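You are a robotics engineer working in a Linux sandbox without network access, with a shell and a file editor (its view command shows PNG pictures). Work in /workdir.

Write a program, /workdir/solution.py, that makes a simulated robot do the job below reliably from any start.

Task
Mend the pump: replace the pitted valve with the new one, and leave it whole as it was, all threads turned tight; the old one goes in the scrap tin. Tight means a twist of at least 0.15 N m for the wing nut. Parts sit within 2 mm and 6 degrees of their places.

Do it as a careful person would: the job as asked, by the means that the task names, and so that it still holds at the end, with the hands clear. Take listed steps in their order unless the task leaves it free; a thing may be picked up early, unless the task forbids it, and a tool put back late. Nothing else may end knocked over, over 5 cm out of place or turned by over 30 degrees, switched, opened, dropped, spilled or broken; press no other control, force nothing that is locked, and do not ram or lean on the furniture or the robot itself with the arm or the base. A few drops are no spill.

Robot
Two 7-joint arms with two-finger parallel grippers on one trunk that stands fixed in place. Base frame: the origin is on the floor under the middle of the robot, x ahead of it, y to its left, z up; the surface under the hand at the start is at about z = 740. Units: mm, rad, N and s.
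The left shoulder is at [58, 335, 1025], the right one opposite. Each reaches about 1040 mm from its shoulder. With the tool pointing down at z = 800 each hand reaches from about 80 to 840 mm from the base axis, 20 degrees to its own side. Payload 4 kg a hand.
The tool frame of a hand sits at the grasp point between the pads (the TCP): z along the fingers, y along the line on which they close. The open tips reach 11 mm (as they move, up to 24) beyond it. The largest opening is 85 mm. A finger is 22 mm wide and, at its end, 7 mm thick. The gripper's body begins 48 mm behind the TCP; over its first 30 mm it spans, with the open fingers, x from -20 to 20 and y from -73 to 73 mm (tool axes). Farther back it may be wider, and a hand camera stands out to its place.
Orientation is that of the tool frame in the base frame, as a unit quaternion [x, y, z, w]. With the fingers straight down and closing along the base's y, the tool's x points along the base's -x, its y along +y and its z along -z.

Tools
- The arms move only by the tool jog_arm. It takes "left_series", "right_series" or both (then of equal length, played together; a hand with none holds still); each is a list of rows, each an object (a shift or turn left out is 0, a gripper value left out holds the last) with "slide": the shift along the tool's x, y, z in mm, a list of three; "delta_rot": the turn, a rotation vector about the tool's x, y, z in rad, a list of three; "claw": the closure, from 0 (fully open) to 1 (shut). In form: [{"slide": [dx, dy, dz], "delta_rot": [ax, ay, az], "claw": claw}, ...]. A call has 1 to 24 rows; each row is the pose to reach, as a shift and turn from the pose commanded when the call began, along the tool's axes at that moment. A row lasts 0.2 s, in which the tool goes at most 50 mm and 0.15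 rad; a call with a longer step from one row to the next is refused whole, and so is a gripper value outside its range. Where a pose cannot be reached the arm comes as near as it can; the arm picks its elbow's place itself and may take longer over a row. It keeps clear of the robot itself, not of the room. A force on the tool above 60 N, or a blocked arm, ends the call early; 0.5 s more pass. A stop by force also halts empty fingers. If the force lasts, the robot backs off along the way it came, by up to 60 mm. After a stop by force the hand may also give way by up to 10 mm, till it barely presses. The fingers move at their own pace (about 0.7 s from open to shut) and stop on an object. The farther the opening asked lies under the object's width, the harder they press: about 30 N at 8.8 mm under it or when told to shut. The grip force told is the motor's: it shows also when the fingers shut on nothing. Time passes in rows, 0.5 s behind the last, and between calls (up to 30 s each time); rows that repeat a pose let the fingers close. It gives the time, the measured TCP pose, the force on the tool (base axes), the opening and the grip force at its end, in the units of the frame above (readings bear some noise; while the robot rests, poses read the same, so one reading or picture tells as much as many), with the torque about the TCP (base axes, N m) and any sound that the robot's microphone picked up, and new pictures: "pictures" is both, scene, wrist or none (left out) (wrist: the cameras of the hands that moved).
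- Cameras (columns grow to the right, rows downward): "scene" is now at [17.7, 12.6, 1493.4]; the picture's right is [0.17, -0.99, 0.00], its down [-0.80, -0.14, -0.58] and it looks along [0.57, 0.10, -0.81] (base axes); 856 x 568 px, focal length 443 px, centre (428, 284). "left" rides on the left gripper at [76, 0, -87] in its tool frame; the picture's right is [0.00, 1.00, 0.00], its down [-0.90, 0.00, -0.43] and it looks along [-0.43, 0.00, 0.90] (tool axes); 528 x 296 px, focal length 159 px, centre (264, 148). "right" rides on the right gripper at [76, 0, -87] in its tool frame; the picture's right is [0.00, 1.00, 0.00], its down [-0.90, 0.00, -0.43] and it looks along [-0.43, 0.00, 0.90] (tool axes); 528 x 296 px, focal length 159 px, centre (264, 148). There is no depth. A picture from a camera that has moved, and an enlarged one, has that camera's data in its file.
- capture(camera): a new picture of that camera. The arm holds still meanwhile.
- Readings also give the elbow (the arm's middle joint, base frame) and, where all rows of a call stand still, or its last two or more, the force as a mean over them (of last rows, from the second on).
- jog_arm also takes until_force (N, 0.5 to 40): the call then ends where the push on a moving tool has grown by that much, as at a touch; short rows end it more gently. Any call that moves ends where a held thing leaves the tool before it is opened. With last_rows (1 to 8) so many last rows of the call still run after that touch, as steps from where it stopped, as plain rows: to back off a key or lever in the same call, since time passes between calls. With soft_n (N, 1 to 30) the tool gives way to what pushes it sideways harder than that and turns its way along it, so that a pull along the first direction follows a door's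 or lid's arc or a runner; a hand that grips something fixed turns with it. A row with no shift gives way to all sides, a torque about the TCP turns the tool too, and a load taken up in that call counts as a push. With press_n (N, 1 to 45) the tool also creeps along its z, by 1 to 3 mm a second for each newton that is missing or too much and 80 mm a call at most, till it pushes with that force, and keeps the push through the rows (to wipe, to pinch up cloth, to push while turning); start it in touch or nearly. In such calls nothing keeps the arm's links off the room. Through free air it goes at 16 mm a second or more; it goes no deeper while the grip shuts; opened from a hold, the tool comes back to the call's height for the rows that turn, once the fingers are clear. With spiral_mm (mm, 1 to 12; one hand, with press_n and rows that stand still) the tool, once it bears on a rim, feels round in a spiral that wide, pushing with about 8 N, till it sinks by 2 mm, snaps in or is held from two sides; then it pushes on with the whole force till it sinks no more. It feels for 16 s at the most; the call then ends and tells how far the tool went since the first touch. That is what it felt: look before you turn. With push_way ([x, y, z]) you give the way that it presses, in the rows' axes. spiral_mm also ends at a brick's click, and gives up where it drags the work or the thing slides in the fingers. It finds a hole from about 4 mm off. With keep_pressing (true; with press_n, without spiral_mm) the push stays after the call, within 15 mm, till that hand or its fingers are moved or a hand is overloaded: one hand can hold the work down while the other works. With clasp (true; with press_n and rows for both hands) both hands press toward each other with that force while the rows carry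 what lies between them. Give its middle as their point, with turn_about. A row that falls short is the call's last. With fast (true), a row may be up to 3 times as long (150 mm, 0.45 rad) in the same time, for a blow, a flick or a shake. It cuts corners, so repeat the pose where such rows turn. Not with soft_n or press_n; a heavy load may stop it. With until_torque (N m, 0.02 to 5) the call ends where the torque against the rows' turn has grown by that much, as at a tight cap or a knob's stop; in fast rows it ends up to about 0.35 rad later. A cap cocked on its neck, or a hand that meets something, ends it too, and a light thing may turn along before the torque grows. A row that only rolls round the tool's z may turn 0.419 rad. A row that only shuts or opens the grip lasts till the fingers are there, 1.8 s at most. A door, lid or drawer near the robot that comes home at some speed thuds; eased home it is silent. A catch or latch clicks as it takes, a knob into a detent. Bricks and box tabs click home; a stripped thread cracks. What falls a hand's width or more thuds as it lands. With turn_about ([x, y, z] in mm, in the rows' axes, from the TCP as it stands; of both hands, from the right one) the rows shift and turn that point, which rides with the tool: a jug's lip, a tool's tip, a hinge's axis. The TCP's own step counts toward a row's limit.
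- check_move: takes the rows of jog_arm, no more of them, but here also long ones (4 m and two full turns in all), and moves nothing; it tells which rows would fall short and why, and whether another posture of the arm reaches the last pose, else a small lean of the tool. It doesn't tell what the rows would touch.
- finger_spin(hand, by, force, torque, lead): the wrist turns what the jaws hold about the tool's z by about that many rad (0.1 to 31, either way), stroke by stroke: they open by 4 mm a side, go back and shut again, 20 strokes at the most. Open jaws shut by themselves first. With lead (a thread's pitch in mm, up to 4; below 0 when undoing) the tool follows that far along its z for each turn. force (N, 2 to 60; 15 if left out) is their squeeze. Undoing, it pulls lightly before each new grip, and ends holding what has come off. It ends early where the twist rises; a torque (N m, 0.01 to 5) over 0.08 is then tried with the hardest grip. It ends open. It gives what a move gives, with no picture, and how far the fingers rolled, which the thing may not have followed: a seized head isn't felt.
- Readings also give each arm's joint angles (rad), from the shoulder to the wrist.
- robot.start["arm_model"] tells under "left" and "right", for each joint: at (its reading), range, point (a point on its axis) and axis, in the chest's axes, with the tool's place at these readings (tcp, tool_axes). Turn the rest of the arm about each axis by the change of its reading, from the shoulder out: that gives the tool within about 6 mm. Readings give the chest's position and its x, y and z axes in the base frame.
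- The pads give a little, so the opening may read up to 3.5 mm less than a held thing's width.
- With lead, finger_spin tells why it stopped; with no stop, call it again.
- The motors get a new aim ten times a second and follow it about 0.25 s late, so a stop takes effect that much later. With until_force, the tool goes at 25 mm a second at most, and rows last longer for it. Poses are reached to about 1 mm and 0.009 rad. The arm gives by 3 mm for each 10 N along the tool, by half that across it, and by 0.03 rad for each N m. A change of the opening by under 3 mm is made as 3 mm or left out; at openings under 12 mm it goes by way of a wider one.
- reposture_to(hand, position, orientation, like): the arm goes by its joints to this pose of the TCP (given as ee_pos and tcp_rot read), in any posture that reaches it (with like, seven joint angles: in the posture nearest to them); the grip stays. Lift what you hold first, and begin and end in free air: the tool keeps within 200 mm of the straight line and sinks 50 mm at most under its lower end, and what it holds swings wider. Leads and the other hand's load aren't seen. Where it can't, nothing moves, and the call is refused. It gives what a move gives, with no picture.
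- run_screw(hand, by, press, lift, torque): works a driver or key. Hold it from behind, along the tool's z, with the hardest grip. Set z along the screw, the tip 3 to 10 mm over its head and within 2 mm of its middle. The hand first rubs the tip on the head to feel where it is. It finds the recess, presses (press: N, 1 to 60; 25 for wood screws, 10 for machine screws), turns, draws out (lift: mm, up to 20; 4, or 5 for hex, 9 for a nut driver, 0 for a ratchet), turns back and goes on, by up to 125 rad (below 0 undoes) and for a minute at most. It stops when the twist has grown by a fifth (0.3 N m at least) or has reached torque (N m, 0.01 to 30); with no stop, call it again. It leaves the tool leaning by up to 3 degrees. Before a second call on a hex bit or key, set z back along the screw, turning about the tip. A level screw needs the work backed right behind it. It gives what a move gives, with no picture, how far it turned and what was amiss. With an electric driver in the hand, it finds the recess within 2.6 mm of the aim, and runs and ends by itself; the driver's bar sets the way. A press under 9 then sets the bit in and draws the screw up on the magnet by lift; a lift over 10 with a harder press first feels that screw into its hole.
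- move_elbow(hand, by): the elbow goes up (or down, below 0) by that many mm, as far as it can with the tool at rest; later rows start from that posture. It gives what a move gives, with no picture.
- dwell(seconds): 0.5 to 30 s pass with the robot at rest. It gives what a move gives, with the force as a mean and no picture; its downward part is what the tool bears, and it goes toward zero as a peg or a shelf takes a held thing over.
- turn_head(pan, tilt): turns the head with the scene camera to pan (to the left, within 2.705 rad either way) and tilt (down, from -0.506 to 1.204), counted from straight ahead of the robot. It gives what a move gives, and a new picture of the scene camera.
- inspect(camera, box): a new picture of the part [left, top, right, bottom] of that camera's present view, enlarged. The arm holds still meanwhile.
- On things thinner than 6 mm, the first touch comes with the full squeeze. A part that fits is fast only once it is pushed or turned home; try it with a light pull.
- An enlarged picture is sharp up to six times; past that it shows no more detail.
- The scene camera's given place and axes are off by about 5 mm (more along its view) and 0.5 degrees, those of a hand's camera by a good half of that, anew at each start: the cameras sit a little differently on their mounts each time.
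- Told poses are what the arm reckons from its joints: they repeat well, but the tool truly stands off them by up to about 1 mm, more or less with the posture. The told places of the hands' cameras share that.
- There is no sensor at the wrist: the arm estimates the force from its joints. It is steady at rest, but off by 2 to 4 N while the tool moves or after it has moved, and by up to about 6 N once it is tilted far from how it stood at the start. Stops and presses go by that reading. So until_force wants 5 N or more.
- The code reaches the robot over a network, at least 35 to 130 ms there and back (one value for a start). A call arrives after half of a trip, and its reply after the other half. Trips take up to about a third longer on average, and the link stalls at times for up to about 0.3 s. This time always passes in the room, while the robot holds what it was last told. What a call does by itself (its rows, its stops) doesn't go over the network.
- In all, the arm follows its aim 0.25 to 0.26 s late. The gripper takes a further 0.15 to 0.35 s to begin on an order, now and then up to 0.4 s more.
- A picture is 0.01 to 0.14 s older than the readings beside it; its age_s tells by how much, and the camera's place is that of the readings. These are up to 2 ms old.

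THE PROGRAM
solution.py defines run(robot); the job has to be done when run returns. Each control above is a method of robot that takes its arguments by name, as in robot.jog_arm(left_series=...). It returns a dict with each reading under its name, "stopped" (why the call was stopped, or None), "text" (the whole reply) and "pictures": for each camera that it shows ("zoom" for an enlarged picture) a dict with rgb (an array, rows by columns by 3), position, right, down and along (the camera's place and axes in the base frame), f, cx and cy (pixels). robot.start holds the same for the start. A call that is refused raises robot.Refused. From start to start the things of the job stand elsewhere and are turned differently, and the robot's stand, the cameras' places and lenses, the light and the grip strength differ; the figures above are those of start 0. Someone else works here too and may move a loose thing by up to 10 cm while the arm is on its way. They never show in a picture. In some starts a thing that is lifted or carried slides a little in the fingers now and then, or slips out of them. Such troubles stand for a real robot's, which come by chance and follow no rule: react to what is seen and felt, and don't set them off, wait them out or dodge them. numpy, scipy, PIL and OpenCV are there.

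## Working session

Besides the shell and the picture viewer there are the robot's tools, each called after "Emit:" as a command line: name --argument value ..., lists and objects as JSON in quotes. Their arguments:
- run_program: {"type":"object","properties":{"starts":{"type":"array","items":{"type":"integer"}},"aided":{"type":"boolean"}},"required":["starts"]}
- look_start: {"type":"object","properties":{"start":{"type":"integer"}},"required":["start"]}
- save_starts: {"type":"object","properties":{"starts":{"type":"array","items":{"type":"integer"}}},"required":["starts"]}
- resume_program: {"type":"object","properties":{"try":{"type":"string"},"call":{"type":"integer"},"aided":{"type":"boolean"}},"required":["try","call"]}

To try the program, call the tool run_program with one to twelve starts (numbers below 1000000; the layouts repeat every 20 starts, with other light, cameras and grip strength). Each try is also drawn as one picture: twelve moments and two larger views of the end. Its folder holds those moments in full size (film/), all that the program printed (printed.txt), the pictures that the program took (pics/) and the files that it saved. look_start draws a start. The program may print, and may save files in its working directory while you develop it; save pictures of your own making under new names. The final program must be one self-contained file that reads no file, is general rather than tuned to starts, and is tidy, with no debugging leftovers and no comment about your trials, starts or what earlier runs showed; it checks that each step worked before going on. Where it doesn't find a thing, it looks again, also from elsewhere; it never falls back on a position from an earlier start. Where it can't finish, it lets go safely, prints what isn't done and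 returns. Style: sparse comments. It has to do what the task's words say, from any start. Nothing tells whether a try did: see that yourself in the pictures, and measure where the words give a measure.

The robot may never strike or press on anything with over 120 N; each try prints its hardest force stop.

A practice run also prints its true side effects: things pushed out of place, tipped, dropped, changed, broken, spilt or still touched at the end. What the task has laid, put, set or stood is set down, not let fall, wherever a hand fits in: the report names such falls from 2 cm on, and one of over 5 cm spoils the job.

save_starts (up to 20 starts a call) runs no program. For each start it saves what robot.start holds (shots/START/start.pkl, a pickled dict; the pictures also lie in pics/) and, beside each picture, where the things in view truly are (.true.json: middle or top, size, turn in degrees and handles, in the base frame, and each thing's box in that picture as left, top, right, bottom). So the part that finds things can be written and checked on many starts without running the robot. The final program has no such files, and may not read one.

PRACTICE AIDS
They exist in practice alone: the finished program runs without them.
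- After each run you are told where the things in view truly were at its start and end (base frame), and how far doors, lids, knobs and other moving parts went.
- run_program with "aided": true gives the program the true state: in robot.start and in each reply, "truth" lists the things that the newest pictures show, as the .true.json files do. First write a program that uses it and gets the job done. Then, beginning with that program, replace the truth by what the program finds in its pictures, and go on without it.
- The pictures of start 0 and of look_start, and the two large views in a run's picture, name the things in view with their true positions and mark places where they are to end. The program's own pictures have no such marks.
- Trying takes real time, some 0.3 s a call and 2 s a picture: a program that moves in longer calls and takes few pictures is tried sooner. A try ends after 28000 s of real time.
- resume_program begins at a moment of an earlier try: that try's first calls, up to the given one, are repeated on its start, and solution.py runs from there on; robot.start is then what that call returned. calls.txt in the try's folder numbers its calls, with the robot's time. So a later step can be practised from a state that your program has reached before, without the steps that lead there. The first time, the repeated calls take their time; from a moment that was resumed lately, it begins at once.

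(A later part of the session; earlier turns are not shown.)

Emit:
run_program --starts '[40,42,44,45,48,49,50,51,52,53,54,57]' --aided true

```text
start 40: the program ran to its end; ended at 809 s after 379 calls; force stops 0; side effects: none; picture: runs/025_start40/film.png
truly, at the start (base frame, mm): new valve middle [721.0, 251.0, 773.0], turned -132.0 degrees; air vessel middle [615.0, 50.0, 838.0], turned -90.0 degrees; clamp bar middle [615.0, 50.0, 864.0], turned -90.0 degrees; wing nut middle [615.0, 90.0, 879.0], turned -90.0 degrees; wing nut middle [615.0, 10.0, 879.0], turned -90.0 degrees; pump tin top [625.0, -89.0, 759.0], turned -86.0 degrees; grease cup middle [475.0, 365.0, 758.0], turned -90.0 degrees
truly, at the end (base frame, mm): new valve middle [617.0, 49.0, 816.0], turned -42.0 degrees; air vessel middle [616.0, 49.0, 838.0], turned -96.0 degrees; clamp bar middle [616.0, 49.0, 864.0], turned -90.0 degrees; wing nut middle [616.0, 89.0, 879.0], turned 90.0 degrees; wing nut middle [616.0, 9.0, 879.0], turned 83.0 degrees; pitted valve middle [626.0, -88.0, 777.0], turned 0.0 degrees; pump tin top [625.0, -89.0, 759.0], turned -86.0 degrees; engine lamp middle [473.0, 500.0, 773.0], turned -90.0 degrees; whistle middle [555.0, 500.0, 777.0], turned -90.0 degrees; grease cup middle [475.0, 435.0, 758.0], turned -90.0 degrees; engine lamp middle [553.0, 435.0, 773.0], turned -90.0 degrees; grease cup middle [475.0, 365.0, 758.0], turned -90.0 degrees; safety valve middle [555.0, 365.0, 769.0], turned -90.0 degrees; wooden tray middle [570.0, -370.0, 754.0], turned -90.0 degrees; carrying block middle [670.0, 445.0, 752.0], turned -90.0 degrees; duster middle [823.0, -360.0, 753.0], its own corners [[713.0, -258.0, 745.0],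 [722.0, -473.0, 741.0], [930.0, -488.0, 741.0], [934.0, -235.0, 741.0]], 37% lying open
[379] done

start 42: the program ran to its end; ended at 784 s after 382 calls; force stops 0; side effects: none; picture: runs/025_start42/film.png
truly, at the start (base frame, mm): new valve middle [449.0, 229.0, 773.0], turned 159.0 degrees; air vessel middle [465.0, 0.0, 838.0], turned -90.0 degrees; clamp bar middle [465.0, 0.0, 864.0], turned -90.0 degrees; wing nut middle [465.0, 40.0, 879.0], turned -90.0 degrees; wing nut middle [465.0, -40.0, 879.0], turned -90.0 degrees; pump tin top [530.0, -175.0, 759.0], turned -90.0 degrees; scrap tin middle [530.0, -175.0, 766.0], turned -90.0 degrees; feed pump middle [495.0, 0.0, 817.0], turned -90.0 degrees; safety valve middle [405.0, 315.0, 769.0], turned -90.0 degrees; pump kit board middle [460.0, 0.0, 758.0], turned -90.0 degrees; grease cup middle [325.0, 315.0, 758.0], turned -90.0 degrees; engine lamp middle [403.0, 385.0, 773.0], turned -90.0 degrees; grease cup middle [325.0, 385.0, 758.0], turned -90.0 degrees; whistle middle [405.0, 450.0, 777.0], turned -90.0 degrees; carrying block middle [520.0, 395.0, 752.0], turned -90.0 degrees; wooden tray middle [420.0, -420.0, 754.0], turned -90.0 degrees
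truly, at the end (base frame, mm): new valve middle [466.0, -1.0, 816.0], turned 159.0 degrees; air vessel middle [466.0, -1.0, 838.0], turned -91.0 degrees; clamp bar middle [466.0, 0.0, 864.0], turned 90.0 degrees; wing nut middle [466.0, 40.0, 879.0], turned -40.0 degrees; wing nut middle [466.0, -40.0, 879.0], turned -43.0 degrees; pitted valve middle [529.0, -175.0, 777.0], turned 1.0 degrees; pump tin top [530.0, -175.0, 759.0], turned -90.0 degrees; whistle middle [405.0, 450.0, 777.0], turned -90.0 degrees; engine lamp middle [403.0, 385.0, 773.0], turned -90.0 degrees; carrying block middle [520.0, 395.0, 752.0], turned -90.0 degrees; wooden tray middle [420.0, -420.0, 754.0], turned -90.0 degrees; engine lamp middle [323.0, 450.0, 773.0], turned -90.0 degrees; safety valve middle [405.0, 315.0, 769.0], turned -90.0 degrees; grease cup middle [325.0, 385.0, 758.0], turned -90.0 degrees; duster middle [673.0, -410.0, 753.0], its own corners [[563.0, -308.0, 745.0], [572.0, -523.0, 741.0], [780.0, -538.0, 741.0], [784.0, -285.0, 741.0]], 37% lying open; grease cup middle [325.0, 315.0, 758.0], turned -90.0 degrees
[382] done

start 44: the program ran to its end; ended at 812 s after 373 calls; force stops 0; side effects: none; picture: runs/025_start44/film.png
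truly, at the start (base frame, mm): new valve middle [600.0, 58.0, 773.0], turned -125.0 degrees; air vessel middle [665.0, -50.0, 838.0], turned -90.0 degrees; clamp bar middle [665.0, -50.0, 864.0], turned -90.0 degrees; wing nut middle [665.0, -10.0, 879.0], turned -90.0 degrees; wing nut middle [665.0, -90.0, 879.0], turned -90.0 degrees; pump tin top [730.0, -225.0, 759.0], turned -90.0 degrees; grease cup middle [525.0, 265.0, 758.0], turned -90.0 degrees; safety valve middle [605.0, 265.0, 769.0], turned -90.0 degrees; grease cup middle [525.0, 335.0, 758.0], turned -90.0 degrees; engine lamp middle [603.0, 335.0, 773.0], turned -90.0 degrees; engine lamp middle [523.0, 400.0, 773.0], turned -90.0 degrees; whistle middle [605.0, 400.0, 777.0], turned -90.0 degrees; feed pump middle [695.0, -50.0, 817.0], turned -90.0 degrees; pump kit board middle [660.0, -50.0, 758.0], turned -90.0 degrees
truly, at the end (base frame, mm): new valve middle [666.0, -49.0, 816.0], turned -126.0 degrees; air vessel middle [666.0, -49.0, 838.0], turned -90.0 degrees; clamp bar middle [665.0, -49.0, 864.0], turned -90.0 degrees; wing nut middle [666.0, -9.0, 879.0], turned -14.0 degrees; wing nut middle [665.0, -89.0, 879.0], turned -37.0 degrees; pitted valve middle [730.0, -224.0, 777.0], turned 0.0 degrees; pump tin top [730.0, -225.0, 759.0], turned -90.0 degrees; engine lamp middle [523.0, 400.0, 773.0], turned -90.0 degrees; whistle middle [605.0, 400.0, 777.0], turned -90.0 degrees; grease cup middle [525.0, 335.0, 758.0], turned -90.0 degrees; wooden tray middle [620.0, -470.0, 754.0], turned -90.0 degrees; engine lamp middle [603.0, 335.0, 773.0], turned -90.0 degrees; grease cup middle [525.0, 265.0, 758.0], turned -90.0 degrees; safety valve middle [605.0, 265.0, 769.0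], turned -90.0 degrees; carrying block middle [720.0, 345.0, 752.0], turned -90.0 degrees; scrap tin middle [730.0, -225.0, 766.0], turned -90.0 degrees
[373] done

start 45: the program ran to its end; ended at 776 s after 392 calls; force stops 0; side effects: none; picture: runs/025_start45/film.png
truly, at the start (base frame, mm): new valve middle [491.0, 4.0, 773.0], turned 12.0 degrees; air vessel middle [565.0, -100.0, 838.0], turned -90.0 degrees; clamp bar middle [565.0, -100.0, 864.0], turned -90.0 degrees; wing nut middle [565.0, -60.0, 879.0], turned -90.0 degrees; wing nut middle [565.0, -140.0, 879.0], turned -90.0 degrees; pump tin top [630.0, -275.0, 759.0], turned -90.0 degrees; grease cup middle [425.0, 215.0, 758.0], turned -90.0 degrees; safety valve middle [505.0, 215.0, 769.0], turned -90.0 degrees; grease cup middle [425.0, 285.0, 758.0], turned -90.0 degrees
truly, at the end (base frame, mm): new valve middle [566.0, -99.0, 816.0], turned 11.0 degrees; air vessel middle [565.0, -99.0, 838.0], turned -91.0 degrees; clamp bar middle [566.0, -99.0, 864.0], turned -90.0 degrees; wing nut middle [565.0, -60.0, 879.0], turned -34.0 degrees; wing nut middle [565.0, -140.0, 879.0], turned -44.0 degrees; pitted valve middle [629.0, -274.0, 777.0], turned 0.0 degrees; pump tin top [630.0, -275.0, 759.0], turned -90.0 degrees; whistle middle [505.0, 350.0, 777.0], turned -90.0 degrees; wooden tray middle [520.0, -520.0, 754.0], turned -90.0 degrees; engine lamp middle [423.0, 350.0, 773.0], turned -90.0 degrees; engine lamp middle [503.0, 285.0, 773.0], turned -90.0 degrees; grease cup middle [425.0, 285.0, 758.0], turned -90.0 degrees; carrying block middle [620.0, 295.0, 752.0], turned -90.0 degrees; scrap tin middle [630.0, -275.0, 766.0], turned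 -90.0 degrees; safety valve middle [505.0, 215.0, 769.0], turned -90.0 degrees; grease cup middle [425.0, 215.0, 758.0], turned -90.0 degrees
[315] the fingers did not close on the right wing nut; trying again
[392] done

start 48: the program ran to its end; ended at 866 s after 405 calls; force stops 0; side effects: none; picture: runs/025_start48/film.png
truly, at the start (base frame, mm): new valve middle [580.0, 60.0, 773.0], turned 158.0 degrees; air vessel middle [665.0, 50.0, 838.0], turned -90.0 degrees; clamp bar middle [665.0, 50.0, 864.0], turned -90.0 degrees; wing nut middle [665.0, 90.0, 879.0], turned -90.0 degrees; wing nut middle [665.0, 10.0, 879.0], turned -90.0 degrees; pump tin top [730.0, -125.0, 759.0], turned -90.0 degrees; wooden tray middle [620.0, -370.0, 754.0], turned -90.0 degrees
truly, at the end (base frame, mm): new valve middle [666.0, 50.0, 816.0], turned -112.0 degrees; air vessel middle [665.0, 50.0, 838.0], turned -90.0 degrees; clamp bar middle [665.0, 50.0, 864.0], turned -90.0 degrees; wing nut middle [666.0, 90.0, 879.0], turned 87.0 degrees; wing nut middle [665.0, 10.0, 879.0], turned 66.0 degrees; pitted valve middle [729.0, -125.0, 777.0], turned 0.0 degrees; pump tin top [730.0, -125.0, 759.0], turned -90.0 degrees; engine lamp middle [523.0, 500.0, 773.0], turned -90.0 degrees; grease cup middle [525.0, 435.0, 758.0], turned -90.0 degrees; whistle middle [605.0, 500.0, 777.0], turned -90.0 degrees; grease cup middle [525.0, 365.0, 758.0], turned -90.0 degrees; engine lamp middle [603.0, 435.0, 773.0], turned -90.0 degrees; safety valve middle [605.0, 365.0, 769.0], turned -90.0 degrees; wooden tray middle [620.0, -370.0, 754.0], turned -90.0 degrees; carrying block middle [720.0, 445.0, 752.0], turned -90.0 degrees
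[405] done

start 49: the program ran to its end; ended at 804 s after 383 calls; force stops 0; side effects: none; picture: runs/025_start49/film.png
truly, at the start (base frame, mm): new valve middle [448.0, 282.0, 773.0], turned -164.0 degrees; air vessel middle [465.0, 50.0, 838.0], turned -90.0 degrees; clamp bar middle [465.0, 50.0, 864.0], turned -90.0 degrees; wing nut middle [465.0, 90.0, 879.0], turned -90.0 degrees; wing nut middle [465.0, 10.0, 879.0], turned -90.0 degrees; pump tin top [530.0, -125.0, 759.0], turned -90.0 degrees; scrap tin middle [530.0, -125.0, 766.0], turned -90.0 degrees; feed pump middle [495.0, 50.0, 817.0], turned -90.0 degrees; safety valve middle [405.0, 365.0, 769.0], turned -90.0 degrees; pump kit board middle [460.0, 50.0, 758.0], turned -90.0 degrees; grease cup middle [325.0, 365.0, 758.0], turned -90.0 degrees; engine lamp middle [403.0, 435.0, 773.0], turned -90.0 degrees; grease cup middle [325.0, 435.0, 758.0], turned -90.0 degrees; wooden tray middle [420.0, -370.0, 754.0], turned -90.0 degrees; whistle middle [405.0, 500.0, 777.0], turned -90.0 degrees; carrying block middle [520.0, 445.0, 752.0], turned -90.0 degrees
truly, at the end (base frame, mm): new valve middle [465.0, 49.0, 816.0], turned -164.0 degrees; air vessel middle [465.0, 50.0, 838.0], turned -90.0 degrees; clamp bar middle [466.0, 49.0, 864.0], turned -90.0 degrees; wing nut middle [465.0, 89.0, 879.0], turned 78.0 degrees; wing nut middle [465.0, 9.0, 879.0], turned 79.0 degrees; pitted valve middle [530.0, -125.0, 777.0], turned 1.0 degrees; pump tin top [530.0, -125.0, 759.0], turned -90.0 degrees; whistle middle [405.0, 500.0, 777.0], turned -90.0 degrees; engine lamp middle [403.0, 435.0, 773.0], turned -90.0 degrees; carrying block middle [520.0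, 445.0, 752.0], turned -90.0 degrees; safety valve middle [405.0, 365.0, 769.0], turned -90.0 degrees; wooden tray middle [420.0, -370.0, 754.0], turned -90.0 degrees; engine lamp middle [323.0, 500.0, 773.0], turned -90.0 degrees; grease cup middle [325.0, 435.0, 758.0], turned -90.0 degrees; grease cup middle [325.0, 365.0, 758.0], turned -90.0 degrees; duster middle [673.0, -360.0, 753.0], its own corners [[563.0, -258.0, 745.0], [572.0, -473.0, 741.0], [780.0, -488.0, 741.0], [784.0, -235.0, 741.0]], 37% lying open
[383] done

start 50: the program ran to its end; ended at 785 s after 372 calls; force stops 0; side effects: none; picture: runs/025_start50/film.png
truly, at the start (base frame, mm): new valve middle [704.0, 148.0, 773.0], turned 76.0 degrees; air vessel middle [565.0, 50.0, 838.0], turned -90.0 degrees; clamp bar middle [565.0, 50.0, 864.0], turned -90.0 degrees; wing nut middle [565.0, 90.0, 879.0], turned -90.0 degrees; wing nut middle [565.0, 10.0, 879.0], turned -90.0 degrees; pump tin top [630.0, -125.0, 759.0], turned -90.0 degrees; scrap tin middle [630.0, -125.0, 766.0], turned -90.0 degrees; feed pump middle [595.0, 50.0, 817.0], turned -90.0 degrees; grease cup middle [425.0, 365.0, 758.0], turned -90.0 degrees; safety valve middle [505.0, 365.0, 769.0], turned -90.0 degrees; pump kit board middle [560.0, 50.0, 758.0], turned -90.0 degrees; grease cup middle [425.0, 435.0, 758.0], turned -90.0 degrees; engine lamp middle [503.0, 435.0, 773.0], turned -90.0 degrees
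truly, at the end (base frame, mm): new valve middle [566.0, 49.0, 816.0], turned 166.0 degrees; air vessel middle [566.0, 49.0, 838.0], turned -90.0 degrees; clamp bar middle [566.0, 49.0, 864.0], turned -90.0 degrees; wing nut middle [566.0, 90.0, 879.0], turned 87.0 degrees; wing nut middle [566.0, 10.0, 879.0], turned 92.0 degrees; pitted valve middle [629.0, -126.0, 777.0], turned 0.0 degrees; pump tin top [630.0, -125.0, 759.0], turned -90.0 degrees; whistle middle [505.0, 500.0, 777.0], turned -90.0 degrees; engine lamp middle [503.0, 435.0, 773.0], turned -90.0 degrees; engine lamp middle [423.0, 500.0, 773.0], turned -90.0 degrees; grease cup middle [425.0, 435.0, 758.0], turned -90.0 degrees; safety valve middle [505.0, 365.0, 769.0], turned -90.0 degrees; grease cup middle [425.0, 365.0, 758.0], turned -90.0 degrees; wooden tray middle [520.0, -370.0, 754.0], turned -90.0 degrees; carrying block middle [620.0, 445.0, 752.0], turned -90.0 degrees; duster middle [773.0, -360.0, 753.0], its own corners [[663.0, -258.0, 745.0], [672.0, -473.0, 741.0], [880.0, -488.0, 741.0], [884.0, -235.0, 741.0]], 37% lying open
[372] done

start 51: the program ran to its end; ended at 780 s after 375 calls; force stops 0; side effects: none; picture: runs/025_start51/film.png
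truly, at the start (base frame, mm): new valve middle [464.0, 147.0, 773.0], turned -162.0 degrees; air vessel middle [465.0, -50.0, 838.0], turned -90.0 degrees; clamp bar middle [465.0, -50.0, 864.0], turned -90.0 degrees; wing nut middle [465.0, -10.0, 879.0], turned -90.0 degrees; wing nut middle [465.0, -90.0, 879.0], turned -90.0 degrees; pump tin top [530.0, -225.0, 759.0], turned -90.0 degrees; scrap tin middle [530.0, -225.0, 766.0], turned -90.0 degrees; feed pump middle [495.0, -50.0, 817.0], turned -90.0 degrees; pump kit board middle [460.0, -50.0, 758.0], turned -90.0 degrees; wooden tray middle [420.0, -470.0, 754.0], turned -90.0 degrees; duster middle [673.0, -460.0, 753.0], its own corners [[563.0, -358.0, 745.0], [573.0, -572.0, 741.0], [780.0, -588.0, 741.0], [784.0, -335.0, 741.0]], 37% lying open; safety valve middle [405.0, 265.0, 769.0], turned -90.0 degrees; grease cup middle [325.0, 265.0, 758.0], turned -90.0 degrees
truly, at the end (base frame, mm): new valve middle [466.0, -49.0, 816.0], turned -163.0 degrees; air vessel middle [466.0, -49.0, 838.0], turned -90.0 degrees; clamp bar middle [466.0, -49.0, 864.0], turned -90.0 degrees; wing nut middle [466.0, -9.0, 879.0], turned -37.0 degrees; wing nut middle [466.0, -89.0, 879.0], turned -34.0 degrees; pitted valve middle [530.0, -224.0, 777.0], turned 1.0 degrees; pump tin top [530.0, -225.0, 759.0], turned -90.0 degrees; whistle middle [405.0, 400.0, 777.0], turned -90.0 degrees; wooden tray middle [420.0, -470.0, 754.0], turned -90.0 degrees; engine lamp middle [403.0, 335.0, 773.0], turned -90.0 degrees; carrying block middle [520.0, 345.0, 752.0], turned -90.0 degrees; engine lamp middle [323.0, 400.0, 773.0], turned -90.0 degrees; duster middle [673.0, -460.0, 753.0], its own corners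 [[563.0, -358.0, 745.0], [573.0, -572.0, 741.0], [780.0, -588.0, 741.0], [784.0, -335.0, 741.0]], 37% lying open; grease cup middle [325.0, 335.0, 758.0], turned -90.0 degrees; safety valve middle [405.0, 265.0, 769.0], turned -90.0 degrees; scrap tin middle [530.0, -225.0, 766.0], turned -90.0 degrees
[375] done

start 52: the program ran to its end; ended at 779 s after 373 calls; force stops 0; side effects: none; picture: runs/025_start52/film.png
truly, at the start (base frame, mm): new valve middle [373.0, 47.0, 773.0], turned 49.0 degrees; air vessel middle [465.0, 50.0, 838.0], turned -90.0 degrees; clamp bar middle [465.0, 50.0, 864.0], turned -90.0 degrees; wing nut middle [465.0, 90.0, 879.0], turned -90.0 degrees; wing nut middle [465.0, 10.0, 879.0], turned -90.0 degrees; pump tin top [530.0, -125.0, 759.0], turned -90.0 degrees; feed pump middle [495.0, 50.0, 817.0], turned -90.0 degrees; safety valve middle [405.0, 365.0, 769.0], turned -90.0 degrees; pump kit board middle [460.0, 50.0, 758.0], turned -90.0 degrees; grease cup middle [325.0, 365.0, 758.0], turned -90.0 degrees; scrap tin middle [530.0, -125.0, 766.0], turned -90.0 degrees; engine lamp middle [403.0, 435.0, 773.0], turned -90.0 degrees; grease cup middle [325.0, 435.0, 758.0], turned -90.0 degrees
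truly, at the end (base frame, mm): new valve middle [466.0, 49.0, 816.0], turned 94.0 degrees; air vessel middle [467.0, 49.0, 838.0], turned -90.0 degrees; clamp bar middle [466.0, 50.0, 864.0], turned -90.0 degrees; wing nut middle [467.0, 89.0, 879.0], turned 92.0 degrees; wing nut middle [466.0, 9.0, 879.0], turned 93.0 degrees; pitted valve middle [530.0, -126.0, 777.0], turned -1.0 degrees; pump tin top [530.0, -125.0, 759.0], turned -90.0 degrees; whistle middle [405.0, 500.0, 777.0], turned -90.0 degrees; engine lamp middle [403.0, 435.0, 773.0], turned -90.0 degrees; carrying block middle [520.0, 445.0, 752.0], turned -90.0 degrees; safety valve middle [405.0, 365.0, 769.0], turned -90.0 degrees; wooden tray middle [420.0, -370.0, 754.0], turned -90.0 degrees; engine lamp middle [323.0, 500.0, 773.0], turned -90.0 degrees; grease cup middle [325.0, 435.0, 758.0], turned -90.0 degrees; grease cup middle [325.0, 365.0, 758.0], turned -90.0 degrees; duster middle [673.0, -360.0, 753.0], its own corners [[563.0, -258.0, 745.0], [572.0, -473.0, 741.0], [780.0, -488.0, 741.0], [784.0, -235.0, 741.0]], 37% lying open
[373] done

start 53: the program ran to its end; ended at 769 s after 379 calls; force stops 0; side effects: none; picture: runs/025_start53/film.png
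truly, at the start (base frame, mm): new valve middle [618.0, 229.0, 761.0], turned 150.0 degrees; air vessel middle [465.0, 50.0, 838.0], turned -90.0 degrees; clamp bar middle [465.0, 50.0, 864.0], turned -90.0 degrees; wing nut middle [465.0, 90.0, 879.0], turned -90.0 degrees; wing nut middle [465.0, 10.0, 879.0], turned -90.0 degrees; pump tin top [530.0, -125.0, 759.0], turned -90.0 degrees; feed pump middle [495.0, 50.0, 817.0], turned -90.0 degrees; safety valve middle [405.0, 365.0, 769.0], turned -90.0 degrees; pump kit board middle [460.0, 50.0, 758.0], turned -90.0 degrees; grease cup middle [325.0, 365.0, 758.0], turned -90.0 degrees; engine lamp middle [403.0, 435.0, 773.0], turned -90.0 degrees; grease cup middle [325.0, 435.0, 758.0], turned -90.0 degrees; carrying block middle [520.0, 445.0, 752.0], turned -90.0 degrees; whistle middle [405.0, 500.0, 777.0], turned -90.0 degrees; scrap tin middle [530.0, -125.0, 766.0], turned -90.0 degrees
truly, at the end (base frame, mm): new valve middle [466.0, 50.0, 816.0], turned -121.0 degrees; air vessel middle [467.0, 50.0, 838.0], turned -91.0 degrees; clamp bar middle [467.0, 50.0, 864.0], turned -90.0 degrees; wing nut middle [467.0, 90.0, 879.0], turned 88.0 degrees; wing nut middle [466.0, 10.0, 879.0], turned 87.0 degrees; pitted valve middle [531.0, -125.0, 777.0], turned 0.0 degrees; pump tin top [531.0, -125.0, 759.0], turned -90.0 degrees; whistle middle [405.0, 500.0, 777.0], turned -90.0 degrees; engine lamp middle [403.0, 435.0, 773.0], turned -90.0 degrees; carrying block middle [520.0, 445.0, 752.0], turned -90.0 degrees; safety valve middle [405.0, 365.0, 769.0], turned -90.0 degrees; wooden tray middle [420.0, -370.0, 754.0], turned -90.0 degrees; engine lamp middle [323.0, 500.0, 773.0], turned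 -90.0 degrees; grease cup middle [325.0, 435.0, 758.0], turned -90.0 degrees; grease cup middle [325.0, 365.0, 758.0], turned -90.0 degrees; duster middle [673.0, -360.0, 753.0], its own corners [[563.0, -258.0, 745.0], [573.0, -472.0, 741.0], [780.0, -488.0, 741.0], [784.0, -235.0, 741.0]], 37% lying open
[379] done

start 54: the program ran to its end; ended at 594 s after 257 calls; force stops 0; side effects: none; picture: runs/025_start54/film.png
truly, at the start (base frame, mm): new valve middle [460.0, 225.0, 773.0], turned -79.0 degrees; air vessel middle [515.0, 100.0, 838.0], turned -90.0 degrees; clamp bar middle [515.0, 100.0, 864.0], turned -90.0 degrees; wing nut middle [515.0, 140.0, 879.0], turned -90.0 degrees; wing nut middle [515.0, 60.0, 879.0], turned -90.0 degrees; pump tin top [580.0, -75.0, 759.0], turned -90.0 degrees; grease cup middle [375.0, 415.0, 758.0], turned -90.0 degrees; safety valve middle [455.0, 415.0, 769.0], turned -90.0 degrees
truly, at the end (base frame, mm): new valve middle [460.0, 225.0, 773.0], turned -79.0 degrees; air vessel middle [783.0, 174.0, 758.0], turned -1.0 degrees; clamp bar middle [415.0, -5.0, 760.0], turned -89.0 degrees; wing nut middle [415.0, 76.0, 765.0], turned -102.0 degrees; wing nut middle [483.0, -16.0, 765.0], turned -81.0 degrees; pitted valve middle [514.0, 99.0, 816.0], turned -89.0 degrees; pump tin top [580.0, -75.0, 759.0], turned -90.0 degrees; engine lamp middle [453.0, 485.0, 773.0], turned -90.0 degrees; whistle middle [455.0, 550.0, 777.0], turned -90.0 degrees; safety valve middle [455.0, 415.0, 769.0], turned -90.0 degrees; wooden tray middle [470.0, -320.0, 754.0], turned -90.0 degrees; grease cup middle [375.0, 485.0, 758.0], turned -90.0 degrees; carrying block middle [570.0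, 495.0, 752.0], turned -90.0 degrees; engine lamp middle [373.0, 550.0, 773.0], turned -90.0 degrees; grease cup middle [375.0, 415.0, 758.0], turned -90.0 degrees; duster middle [723.0, -310.0, 753.0], its own corners [[613.0, -208.0, 745.0], [622.0, -423.0, 741.0], [830.0, -438.0, 741.0], [834.0, -185.0, 741.0]], 37% lying open
[152] the air vessel slipped out of the fingers; trying again
[200] the air vessel is not to be found; trying again
[254] the air vessel is not to be found; trying again
Traceback (most recent call last):
  File "solution.py", line 1378, in run
    try: (globals().get('experiment') or _run)(Spy(robot))
         ~~~~~~~~~~~~~~~~~~~~~~~~~~~~~~~~~~~~~^^^^^^^^^^^^
  File "solution.py", line 1273, in run
    Job(robot).work()
    ~~~~~~~~~~~~~~~^^
  File "solution.py", line 1261, in work
    self.attempt(self.lay_aside, part)
    ~~~~~~~~~~~~^^^^^^^^^^^^^^^^^^^^^^
  File "solution.py", line 1256, in attempt
    raise Trouble('giving up')
<run_path>.Trouble: giving up

start 57: the program ran to its end; ended at 776 s after 395 calls; force stops 0; side effects: none; picture: runs/025_start57/film.png
truly, at the start (base frame, mm): new valve middle [633.0, 130.0, 773.0], turned 162.0 degrees; air vessel middle [515.0, -100.0, 838.0], turned -90.0 degrees; clamp bar middle [515.0, -100.0, 864.0], turned -90.0 degrees; wing nut middle [515.0, -60.0, 879.0], turned -90.0 degrees; wing nut middle [515.0, -140.0, 879.0], turned -90.0 degrees; pump tin top [580.0, -275.0, 759.0], turned -90.0 degrees; scrap tin middle [580.0, -275.0, 766.0], turned -90.0 degrees; feed pump middle [545.0, -100.0, 817.0], turned -90.0 degrees; safety valve middle [455.0, 215.0, 769.0], turned -90.0 degrees; grease cup middle [375.0, 215.0, 758.0], turned -90.0 degrees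; pump kit board middle [510.0, -100.0, 758.0], turned -90.0 degrees; engine lamp middle [453.0, 285.0, 773.0], turned -90.0 degrees; grease cup middle [375.0, 285.0, 758.0], turned -90.0 degrees; whistle middle [455.0, 350.0, 777.0], turned -90.0 degrees; wooden tray middle [470.0, -520.0, 754.0], turned -90.0 degrees; carrying block middle [570.0, 295.0, 752.0], turned -90.0 degrees
truly, at the end (base frame, mm): new valve middle [516.0, -101.0, 816.0], turned -109.0 degrees; air vessel middle [515.0, -101.0, 838.0], turned -90.0 degrees; clamp bar middle [515.0, -101.0, 864.0], turned -90.0 degrees; wing nut middle [516.0, -60.0, 879.0], turned -36.0 degrees; wing nut middle [516.0, -140.0, 879.0], turned -38.0 degrees; pitted valve middle [581.0, -276.0, 777.0], turned 0.0 degrees; pump tin top [580.0, -275.0, 759.0], turned -90.0 degrees; whistle middle [455.0, 350.0, 777.0], turned -90.0 degrees; wooden tray middle [470.0, -520.0, 754.0], turned -90.0 degrees; engine lamp middle [373.0, 350.0, 773.0], turned -90.0 degrees; engine lamp middle [453.0, 285.0, 773.0], turned -90.0 degrees; carrying block middle [570.0, 295.0, 752.0], turned -90.0 degrees; grease cup middle [375.0, 285.0, 758.0], turned -90.0 degrees; scrap tin middle [580.0, -275.0, 766.0], turned -90.0 degrees; safety valve middle [455.0, 215.0, 769.0], turned -90.0 degrees; duster middle [723.0, -510.0, 753.0], its own corners [[613.0, -408.0, 745.0], [623.0, -622.0, 741.0], [830.0, -638.0, 741.0], [834.0, -385.0, 741.0]], 37% lying open
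[251] the fingers did not close on the left wing nut; trying again
[395] done
```

```bash
cd /workdir; awk '$1>=143 && $1<=204' runs/025_start54/log.txt | cut -c1-260 | sed 's/ q [-0-9. ]* e[0-9]*//'
```

```text
 143  330.6     . l 3 [413.4  -4.7 938.9] y-4.71 w 39.5 F [2.8, 1.4, -1.1] M -0.06 
 144  332.7     . l 4 [512.8  98.8 939.8] y-4.71 w 43.5 F [1.5, 0.8, -0.9] M 0.07 
 144  332.7     see left pump 15
 145  332.7      * follow pump 0.76 [513.4  99.4 754.7] h-0.01 t0.0 err [-1.6  0.2 -0.3] tyaw -90.0 ttilt 0 cpu 0.2
 145  332.7      -> True
 145  332.7    close_on left air vessel
 146  334.0     . l 2 [513.4  99.2 881.9] y1.56 w 53.6 F [1.1, 0.6, 0.0] M 0.03 
 146  334.0     see left air vessel
 147  334.0      * follow air vessel 0.72 [513.4  99.3 811.2] h-0.01 t0.0 err [-1.6  0.3  0.7] tyaw -90.0 ttilt 0 cpu 0.1
 147  334.0      -> True
 148  335.8     . l 1 [513.2  99.2 881.1] y1.56 w 53.6 F [0.6, 0.8, -0.1] M 0.02 
 149  337.8     . l 7 [513.   99.4 846.5] y1.57 w 53.6 F [1.5, 1.2, 0.5] M 0.04 
 150  339.6     . l 1 [513.3  99.4 847. ] y1.57 w 35.9 F [1.1, 0.9, 0.5] M 0.03 
 151  341.4    . l 6 [513.7  99.3 872.6] y1.57 w 35.9 F [0.2, 0.2, -2.3] M -0.14 
 152  342.6    . l 2 [513.8  99.2 939.5] y1.57 w 0.0 F [0.5, 1.6, -1.2] M 0.03 stopped in row 2 (left hand): the held thing left the tool; the commanded pose is now the measured one
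 152  342.6  PRINT the air vessel slipped out of the fingers; trying again
 152  342.6  recover
 153  343.9   . l 1 [513.8  99.2 939.7] y1.56 w 26.0 F [0.6, 1.6, -1.2] M 0.03 
 154  345.5   . l 5 [513.3  99.7 959.6] y1.56 w 26.0 F [0.7, 2.0, 0.3] M -0.09 
 154  345.5  lay_aside air vessel
 154  345.5   take air vessel
 154  345.5    visit air vessel
 155  348.7     . l 13 [514.   99.1 939.9] y-0.00 w 44.1 F [0.5, 0.9, 0.1] M 0.13 
 155  348.7     see left air vessel 15
 156  348.7      * follow air vessel 0.07 [508.5  87.3 903.5] h-0.01 t0.1 err [-274.5  -86.7  173. ] tyaw -1.0 ttilt 95 cpu 0.1
 156  348.7      * match air vessel 0.00 [0. 0. 0.] h0.00 t0.0 err [-783.  -174.  -730.5] tyaw -1.0 ttilt 95 cpu 0.4
 156  348.7      -> False
 156  348.7     scan air vessel [513.8  99.1 754.7]
 157  350.0      . l 1 [514.   99.1 940.1] y0.00 w 44.1 F [0.4, 0.9, 0.1] M 0.11 
 158  350.0      * sightings air vessel 0.33 [533.  260.2 776.1] h-0.18 t95.2 err [-223.    81.2   15.6] tyaw -1.0 ttilt 95 cpu 4.0
 158  350.0      -> ()
 159  357.5     . l 10 [ 479.6  469.8 1001.4] y0.60 w 44.1 F [1.1, 0.9, -0.7] M -0.07 
 160  357.5     * sightings air vessel 0.46 [841.7  88.8 773. ] h-0.06 t88.3 err [ 86.1 -86.8  15.9] tyaw -1.0 ttilt 95 cpu 4.6
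 160  357.5     * sightings air vessel 0.41 [415.  376.5 773.5] h0.71 t89.2 err [-347.2  220.4   15.9] tyaw -1.0 ttilt 95 cpu 4.6
 160  357.5     * sightings air vessel 0.37 [731.5 175.6 775.6] h-0.39 t94.1 err [-26.2  -8.9  15.6] tyaw -1.0 ttilt 95 cpu 4.6
 160  357.5     * sightings air vessel 0.35 [475.8 423.8 778.3] h1.31 t99.9 err [-300.3  276.    15.6] tyaw -1.0 ttilt 95 cpu 4.6
 161  366.0     . l 11 [723.  133.  939.2] y0.00 w 44.1 F [1.3, 2.5, -0.5] M 0.07 
 161  366.0     see left air vessel 15
 162  366.0      * follow air vessel 0.33 [833.6  80.1 774.1] h-0.08 t90.6 err [ 78.  -96.   15.8] tyaw -1.0 ttilt 95 cpu 0.1
 162  366.0      * match air vessel 0.44 [862.   48.2 765.7] h1.19 t105.2 err [  88.9 -101.1    0.5] tyaw -1.0 ttilt 95 cpu 0.8
 162  366.0      -> False
 163  370.1     . l 10 [435.8 394.7 940.1] y0.00 w 44.1 F [2.3, 0.2, 0.6] M 0.06 
 163  370.1     see left air vessel 15
 164  370.1      * follow air vessel 0.14 [420.1 391.7 777.5] h0.67 t98.4 err [-341.5  234.5   15.4] tyaw -1.0 ttilt 95 cpu 0.1
 164  370.1      * match air vessel 0.39 [483.5 420.5 752. ] h-2.95 t85.3 err [-326.4  241.3   -3.8] tyaw -1.0 ttilt 95 cpu 1.0
 164  370.1      -> False
 165  372.4     . l move_elbow [435.8 394.7 940.2] y0.00 w 44.1 F [2.1, 0.7, 0.3] M -0.02  left hand out of reach, approached as far as the arm can: row 1
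 166  375.3     . l 10 [732.6 170.1 940.3] y-0.00 w 44.1 F [1.8, 0.9, -0.3] M 0.01 
 166  375.3     see left air vessel 15
 167  375.3      * follow air vessel 0.22 [743.8 180.8 777. ] h-0.33 t94.7 err [-13.3  -2.2  16.7] tyaw -1.0 ttilt 95 cpu 0.1
 167  375.3      * match air vessel 0.29 [787.8 173.2 741.1] h0.01 t0.0 err [ 4.8 -0.8 10.6] tyaw -1.0 ttilt 95 cpu 1.1
 167  375.3      -> False
 168  379.4     . l 10 [482.  450.5 939.6] y-0.00 w 44.1 F [1.8, 0.1, -0.4] M -0.1 
 168  379.4     see left air vessel 15
 169  379.4      * follow air vessel 0.04 [463.5 428.1 777.4] h1.27 t97.2 err [-311.5  280.2   16. ] tyaw -1.0 ttilt 95 cpu 0.1
 169  379.4      * match air vessel 0.28 [456.5 478.3 761.7] h-1.58 t95.5 err [-326.7  276.9    1.1] tyaw -1.0 ttilt 95 cpu 1.1
 169  379.4      -> False
 169  379.4     scan air vessel [513.8  99.1 754.7]
 170  381.7      . l move_elbow [482.7 449.9 939.4] y-0.01 w 44.1 F [1.8, 0.6, 0.0] M -0.11  left hand out of reach, approached as far as the arm can: row 1
 171  384.1      . l 9 [515.3  99.8 939.9] y0.01 w 44.1 F [2.2, 1.3, -0.7] M -0.02 
 172  384.1      * sightings air vessel 0.33 [533.4 261.5 776.1] h-0.19 t95.1 err [-222.8   82.3   15.7] tyaw -1.0 ttilt 95 cpu 3.6
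 172  384.1      -> ()
 172  384.1     scan air vessel [403.8  99.1 754.7]
 173  389.4      . l move_elbow [515.2  99.7 939.7] y0.01 w 44.1 F [2.8, 0.3, -0.3] M -0.05  left hand out of reach, approached as far as the arm can: row 1
 174  391.3      . l 3 [404.   98.5 940. ] y-0.00 w 44.1 F [1.2, 2.1, 1.0] M 0.02 
 175  391.3      * sightings air vessel 0.30 [456.  222.5 741.5] h-0.00 t0.0 err [-327.    48.5   11. ] tyaw -1.0 ttilt 95 cpu 3.3
 175  391.3      * sightings air vessel 0.51 [ 530.4 -193.6  772.1] h3.03 t90.9 err [-280.  -364.6   13.7] tyaw -1.0 ttilt 95 cpu 3.3
 175  391.3      * sightings air vessel 0.35 [547.8 397.7 774.3] h-3.01 t94.5 err [-262.3  220.    14.2] tyaw -1.0 ttilt 95 cpu 3.3
 175  391.3      -> ([ 530.4 -193.6  772.1] h3.03 t90.9)
 176  397.5     . l 10 [480.3 470.4 999.2] y0.60 w 44.1 F [1.3, 0.7, -0.8] M 0.05 
 177  399.7     . r 8 [ 503.  -190.5  940.1] y0.00 w 44.1 F [-0.8, 0.3, 0.2] M 0.2 
 177  399.7     see right air vessel 15
 178  399.7      * follow air vessel 0.00 [ 530.6 -191.8  772.1] h3.05 t91.0 err [-279.8 -363.1   13.7] tyaw -1.0 ttilt 95 cpu 0.1
 178  399.7      * match air vessel 0.01 [ 488.9 -203.2  744.6] h1.56 t91.0 err [-293.9 -349.7  -13.9] tyaw -1.0 ttilt 95 cpu 0.9
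 178  399.7      -> False
 178  399.7     scan air vessel [513.8 259.1 754.7]
 179  403.8      . r 8 [ 480.8 -469.4  999.3] y-0.60 w 44.1 F [0.1, 0.3, 0.3] M -0.18 
 180  406.3      . l 6 [514.  259.9 940.6] y-0.00 w 44.1 F [0.8, -0.7, -1.1] M -0.16 
 181  406.3      * sightings air vessel 0.49 [450.4 404.5 764.9] h1.37 t96.9 err [-327.2  257.2    3.6] tyaw -1.0 ttilt 95 cpu 5.1
 181  406.3      * sightings air vessel 0.45 [454.2 439.9 764.6] h-1.58 t90.9 err [-329.2  238.4    6.2] tyaw -1.0 ttilt 95 cpu 5.1
 181  406.3      * sightings air vessel 0.40 [363.2 429.9 742. ] h0.00 t0.0 err [-419.8  255.9   11.5] tyaw -1.0 ttilt 95 cpu 5.1
 181  406.3      -> ([450.4 404.5 764.9] h1.37 t96.9)
 182  413.8     . l 5 [455.9 430.2 939.3] y-0.00 w 44.1 F [1.6, 0.9, -0.3] M -0.07 
 182  413.8     see left air vessel 15
 183  413.8      * follow air vessel 0.20 [452.  399.2 765.4] h1.37 t98.1 err [-325.5  251.9    3.5] tyaw -1.0 ttilt 95 cpu 0.1
 183  413.8      * match air vessel 0.35 [484.2 408.7 745.4] h2.94 t83.6 err [-325.6  240.2   -9.5] tyaw -1.0 ttilt 95 cpu 1.0
 183  413.8      -> False
 183  413.8     scan air vessel [513.8 -60.9 754.7]
 184  416.8      . l 5 [479.8 470.2 999. ] y0.60 w 44.1 F [1.3, 1.2, -1.5] M -0.11 
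 185  420.4      . r 11 [512.9 -61.3 941. ] y-0.00 w 44.1 F [0.9, 0.0, 0.3] M 0.12 
 186  420.4      -> ()
 186  420.4     scan air vessel [623.8  99.1 754.7]
 187  429.7      . r 11 [ 480.1 -469.5  999.9] y-0.60 w 44.1 F [-1.5, -0.4, 0.7] M 0.08 
 188  432.5      . l 11 [623.9  98.8 938.8] y0.00 w 44.1 F [0.2, 0.0, -1.5] M 0.06 
 189  432.5      * sightings air vessel 0.43 [599.8 255.  777.6] h3.14 t95.1 err [-210.6   81.    17.2] tyaw -1.0 ttilt 95 cpu 2.7
 189  432.5      * sightings air vessel 0.37 [451.2 -29.6 773.5] h0.74 t90.8 err [-311.4 -185.1   15.1] tyaw -1.0 ttilt 95 cpu 2.7
 189  432.5      -> ()
 189  432.5     scan air vessel [403.8 359.1 754.7]
 190  437.6      . l 9 [402.9 359.3 939.7] y0.00 w 44.1 F [1.6, -0.3, -1.3] M -0.05 
 191  437.6      * sightings air vessel 0.52 [479.  422.1 761.2] h-2.83 t88.0 err [-330.1  239.6    4.1] tyaw -1.0 ttilt 95 cpu 4.9
 191  437.6      * sightings air vessel 0.43 [437.8 502.5 763.1] h0.03 t97.8 err [-318.   329.1    1.4] tyaw -1.0 ttilt 95 cpu 4.9
 191  437.6      * sightings air vessel 0.39 [468.4 505.7 761.3] h1.27 t93.1 err [-306.6  358.     1.8] tyaw -1.0 ttilt 95 cpu 4.9
 191  437.6      -> ([479.  422.1 761.2] h-2.83 t88.0)
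 192  443.9     . l move_elbow [403.5 359.1 939.5] y0.00 w 44.1 F [0.1, 0.3, -1.5] M -0.08  left hand out of reach, approached as far as the arm can: row 1
 193  445.6     . l 2 [453.  412.8 939.9] y0.00 w 44.1 F [0.8, -0.9, -1.4] M 0.06 
 193  445.6     see left air vessel 15
 194  445.6      * follow air vessel 0.27 [481.1 424.3 759.4] h-2.85 t85.0 err [-328.2  242.5    3.8] tyaw -1.0 ttilt 95 cpu 0.1
 194  445.6      * match air vessel 0.34 [484.7 415.4 748.5] h-3.13 t87.2 err [-325.7  241.    -8.2] tyaw -1.0 ttilt 95 cpu 1.0
 194  445.6      -> False
 194  445.6     scan air vessel [ 403.8 -160.9  754.7]
 195  447.9      . l move_elbow [453.4 412.8 940.3] y0.00 w 44.1 F [2.0, -0.1, -1.2] M -0.05  left hand out of reach, approached as far as the arm can: row 1
 196  449.7      . l 5 [480.1 470.9 999.8] y0.59 w 44.1 F [1.4, -0.5, -2.7] M -0.11 
 197  452.0      . r 9 [ 404.1 -160.2  939.5] y0.00 w 44.1 F [1.0, -1.3, -0.2] M 0.0 
 198  452.0      * sightings air vessel 0.41 [408.7  93.6 763.3] h-0.31 t90.8 err [-348.1  -88.9    4.9] tyaw -1.0 ttilt 95 cpu 3.5
 198  452.0      * sightings air vessel 0.47 [ 494.9 -451.6  762. ] h3.11 t94.1 err [-315.5 -624.9    2.1] tyaw -1.0 ttilt 95 cpu 3.5
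 198  452.0      -> ([ 494.9 -451.6  762. ] h3.11 t94.1)
 199  457.9     . r 8 [ 467.3 -451.3  939.7] y0.00 w 44.1 F [0.7, -0.4, -0.5] M -0.09 
 199  457.9     see right air vessel 15
 200  457.9      * follow air vessel 0.00 [ 495.9 -457.2  761.6] h3.00 t93.3 err [-314.3 -627.2    2. ] tyaw -1.0 ttilt 95 cpu 0.1
 200  457.9      * match air vessel 0.00 [0. 0. 0.] h0.00 t0.0 err [-783.  -174.  -730.5] tyaw -1.0 ttilt 95 cpu 1.0
 200  457.9      -> False
 200  457.9  PRINT the air vessel is not to be found; trying again
 200  457.9  recover
 201  461.2   . r 1 [ 467.3 -451.2  939.5] y0.00 w 56.0 F [0.2, 0.7, 0.3] M 0.02 
 202  462.8   . r 5 [ 467.2 -452.2  959.1] y0.00 w 56.0 F [-0.9, -1.2, -2.5] M -0.01 
 203  463.9   . r move_elbow [ 467.2 -452.   959. ] y0.00 w 56.0 F [-0.8, 0.0, 0.4] M -0.04  right hand out of reach, approached as far as the arm can: row 1
 203  463.9  lay_aside air vessel
 203  463.9   take air vessel
 203  463.9    visit air vessel
 204  464.8     . r move_elbow [ 467.2 -452.1  959. ] y0.00 w 56.0 F [-0.9, 0.1, 0.6] M -0.05  right hand out of reach, approached as far as the arm can: row 1
```

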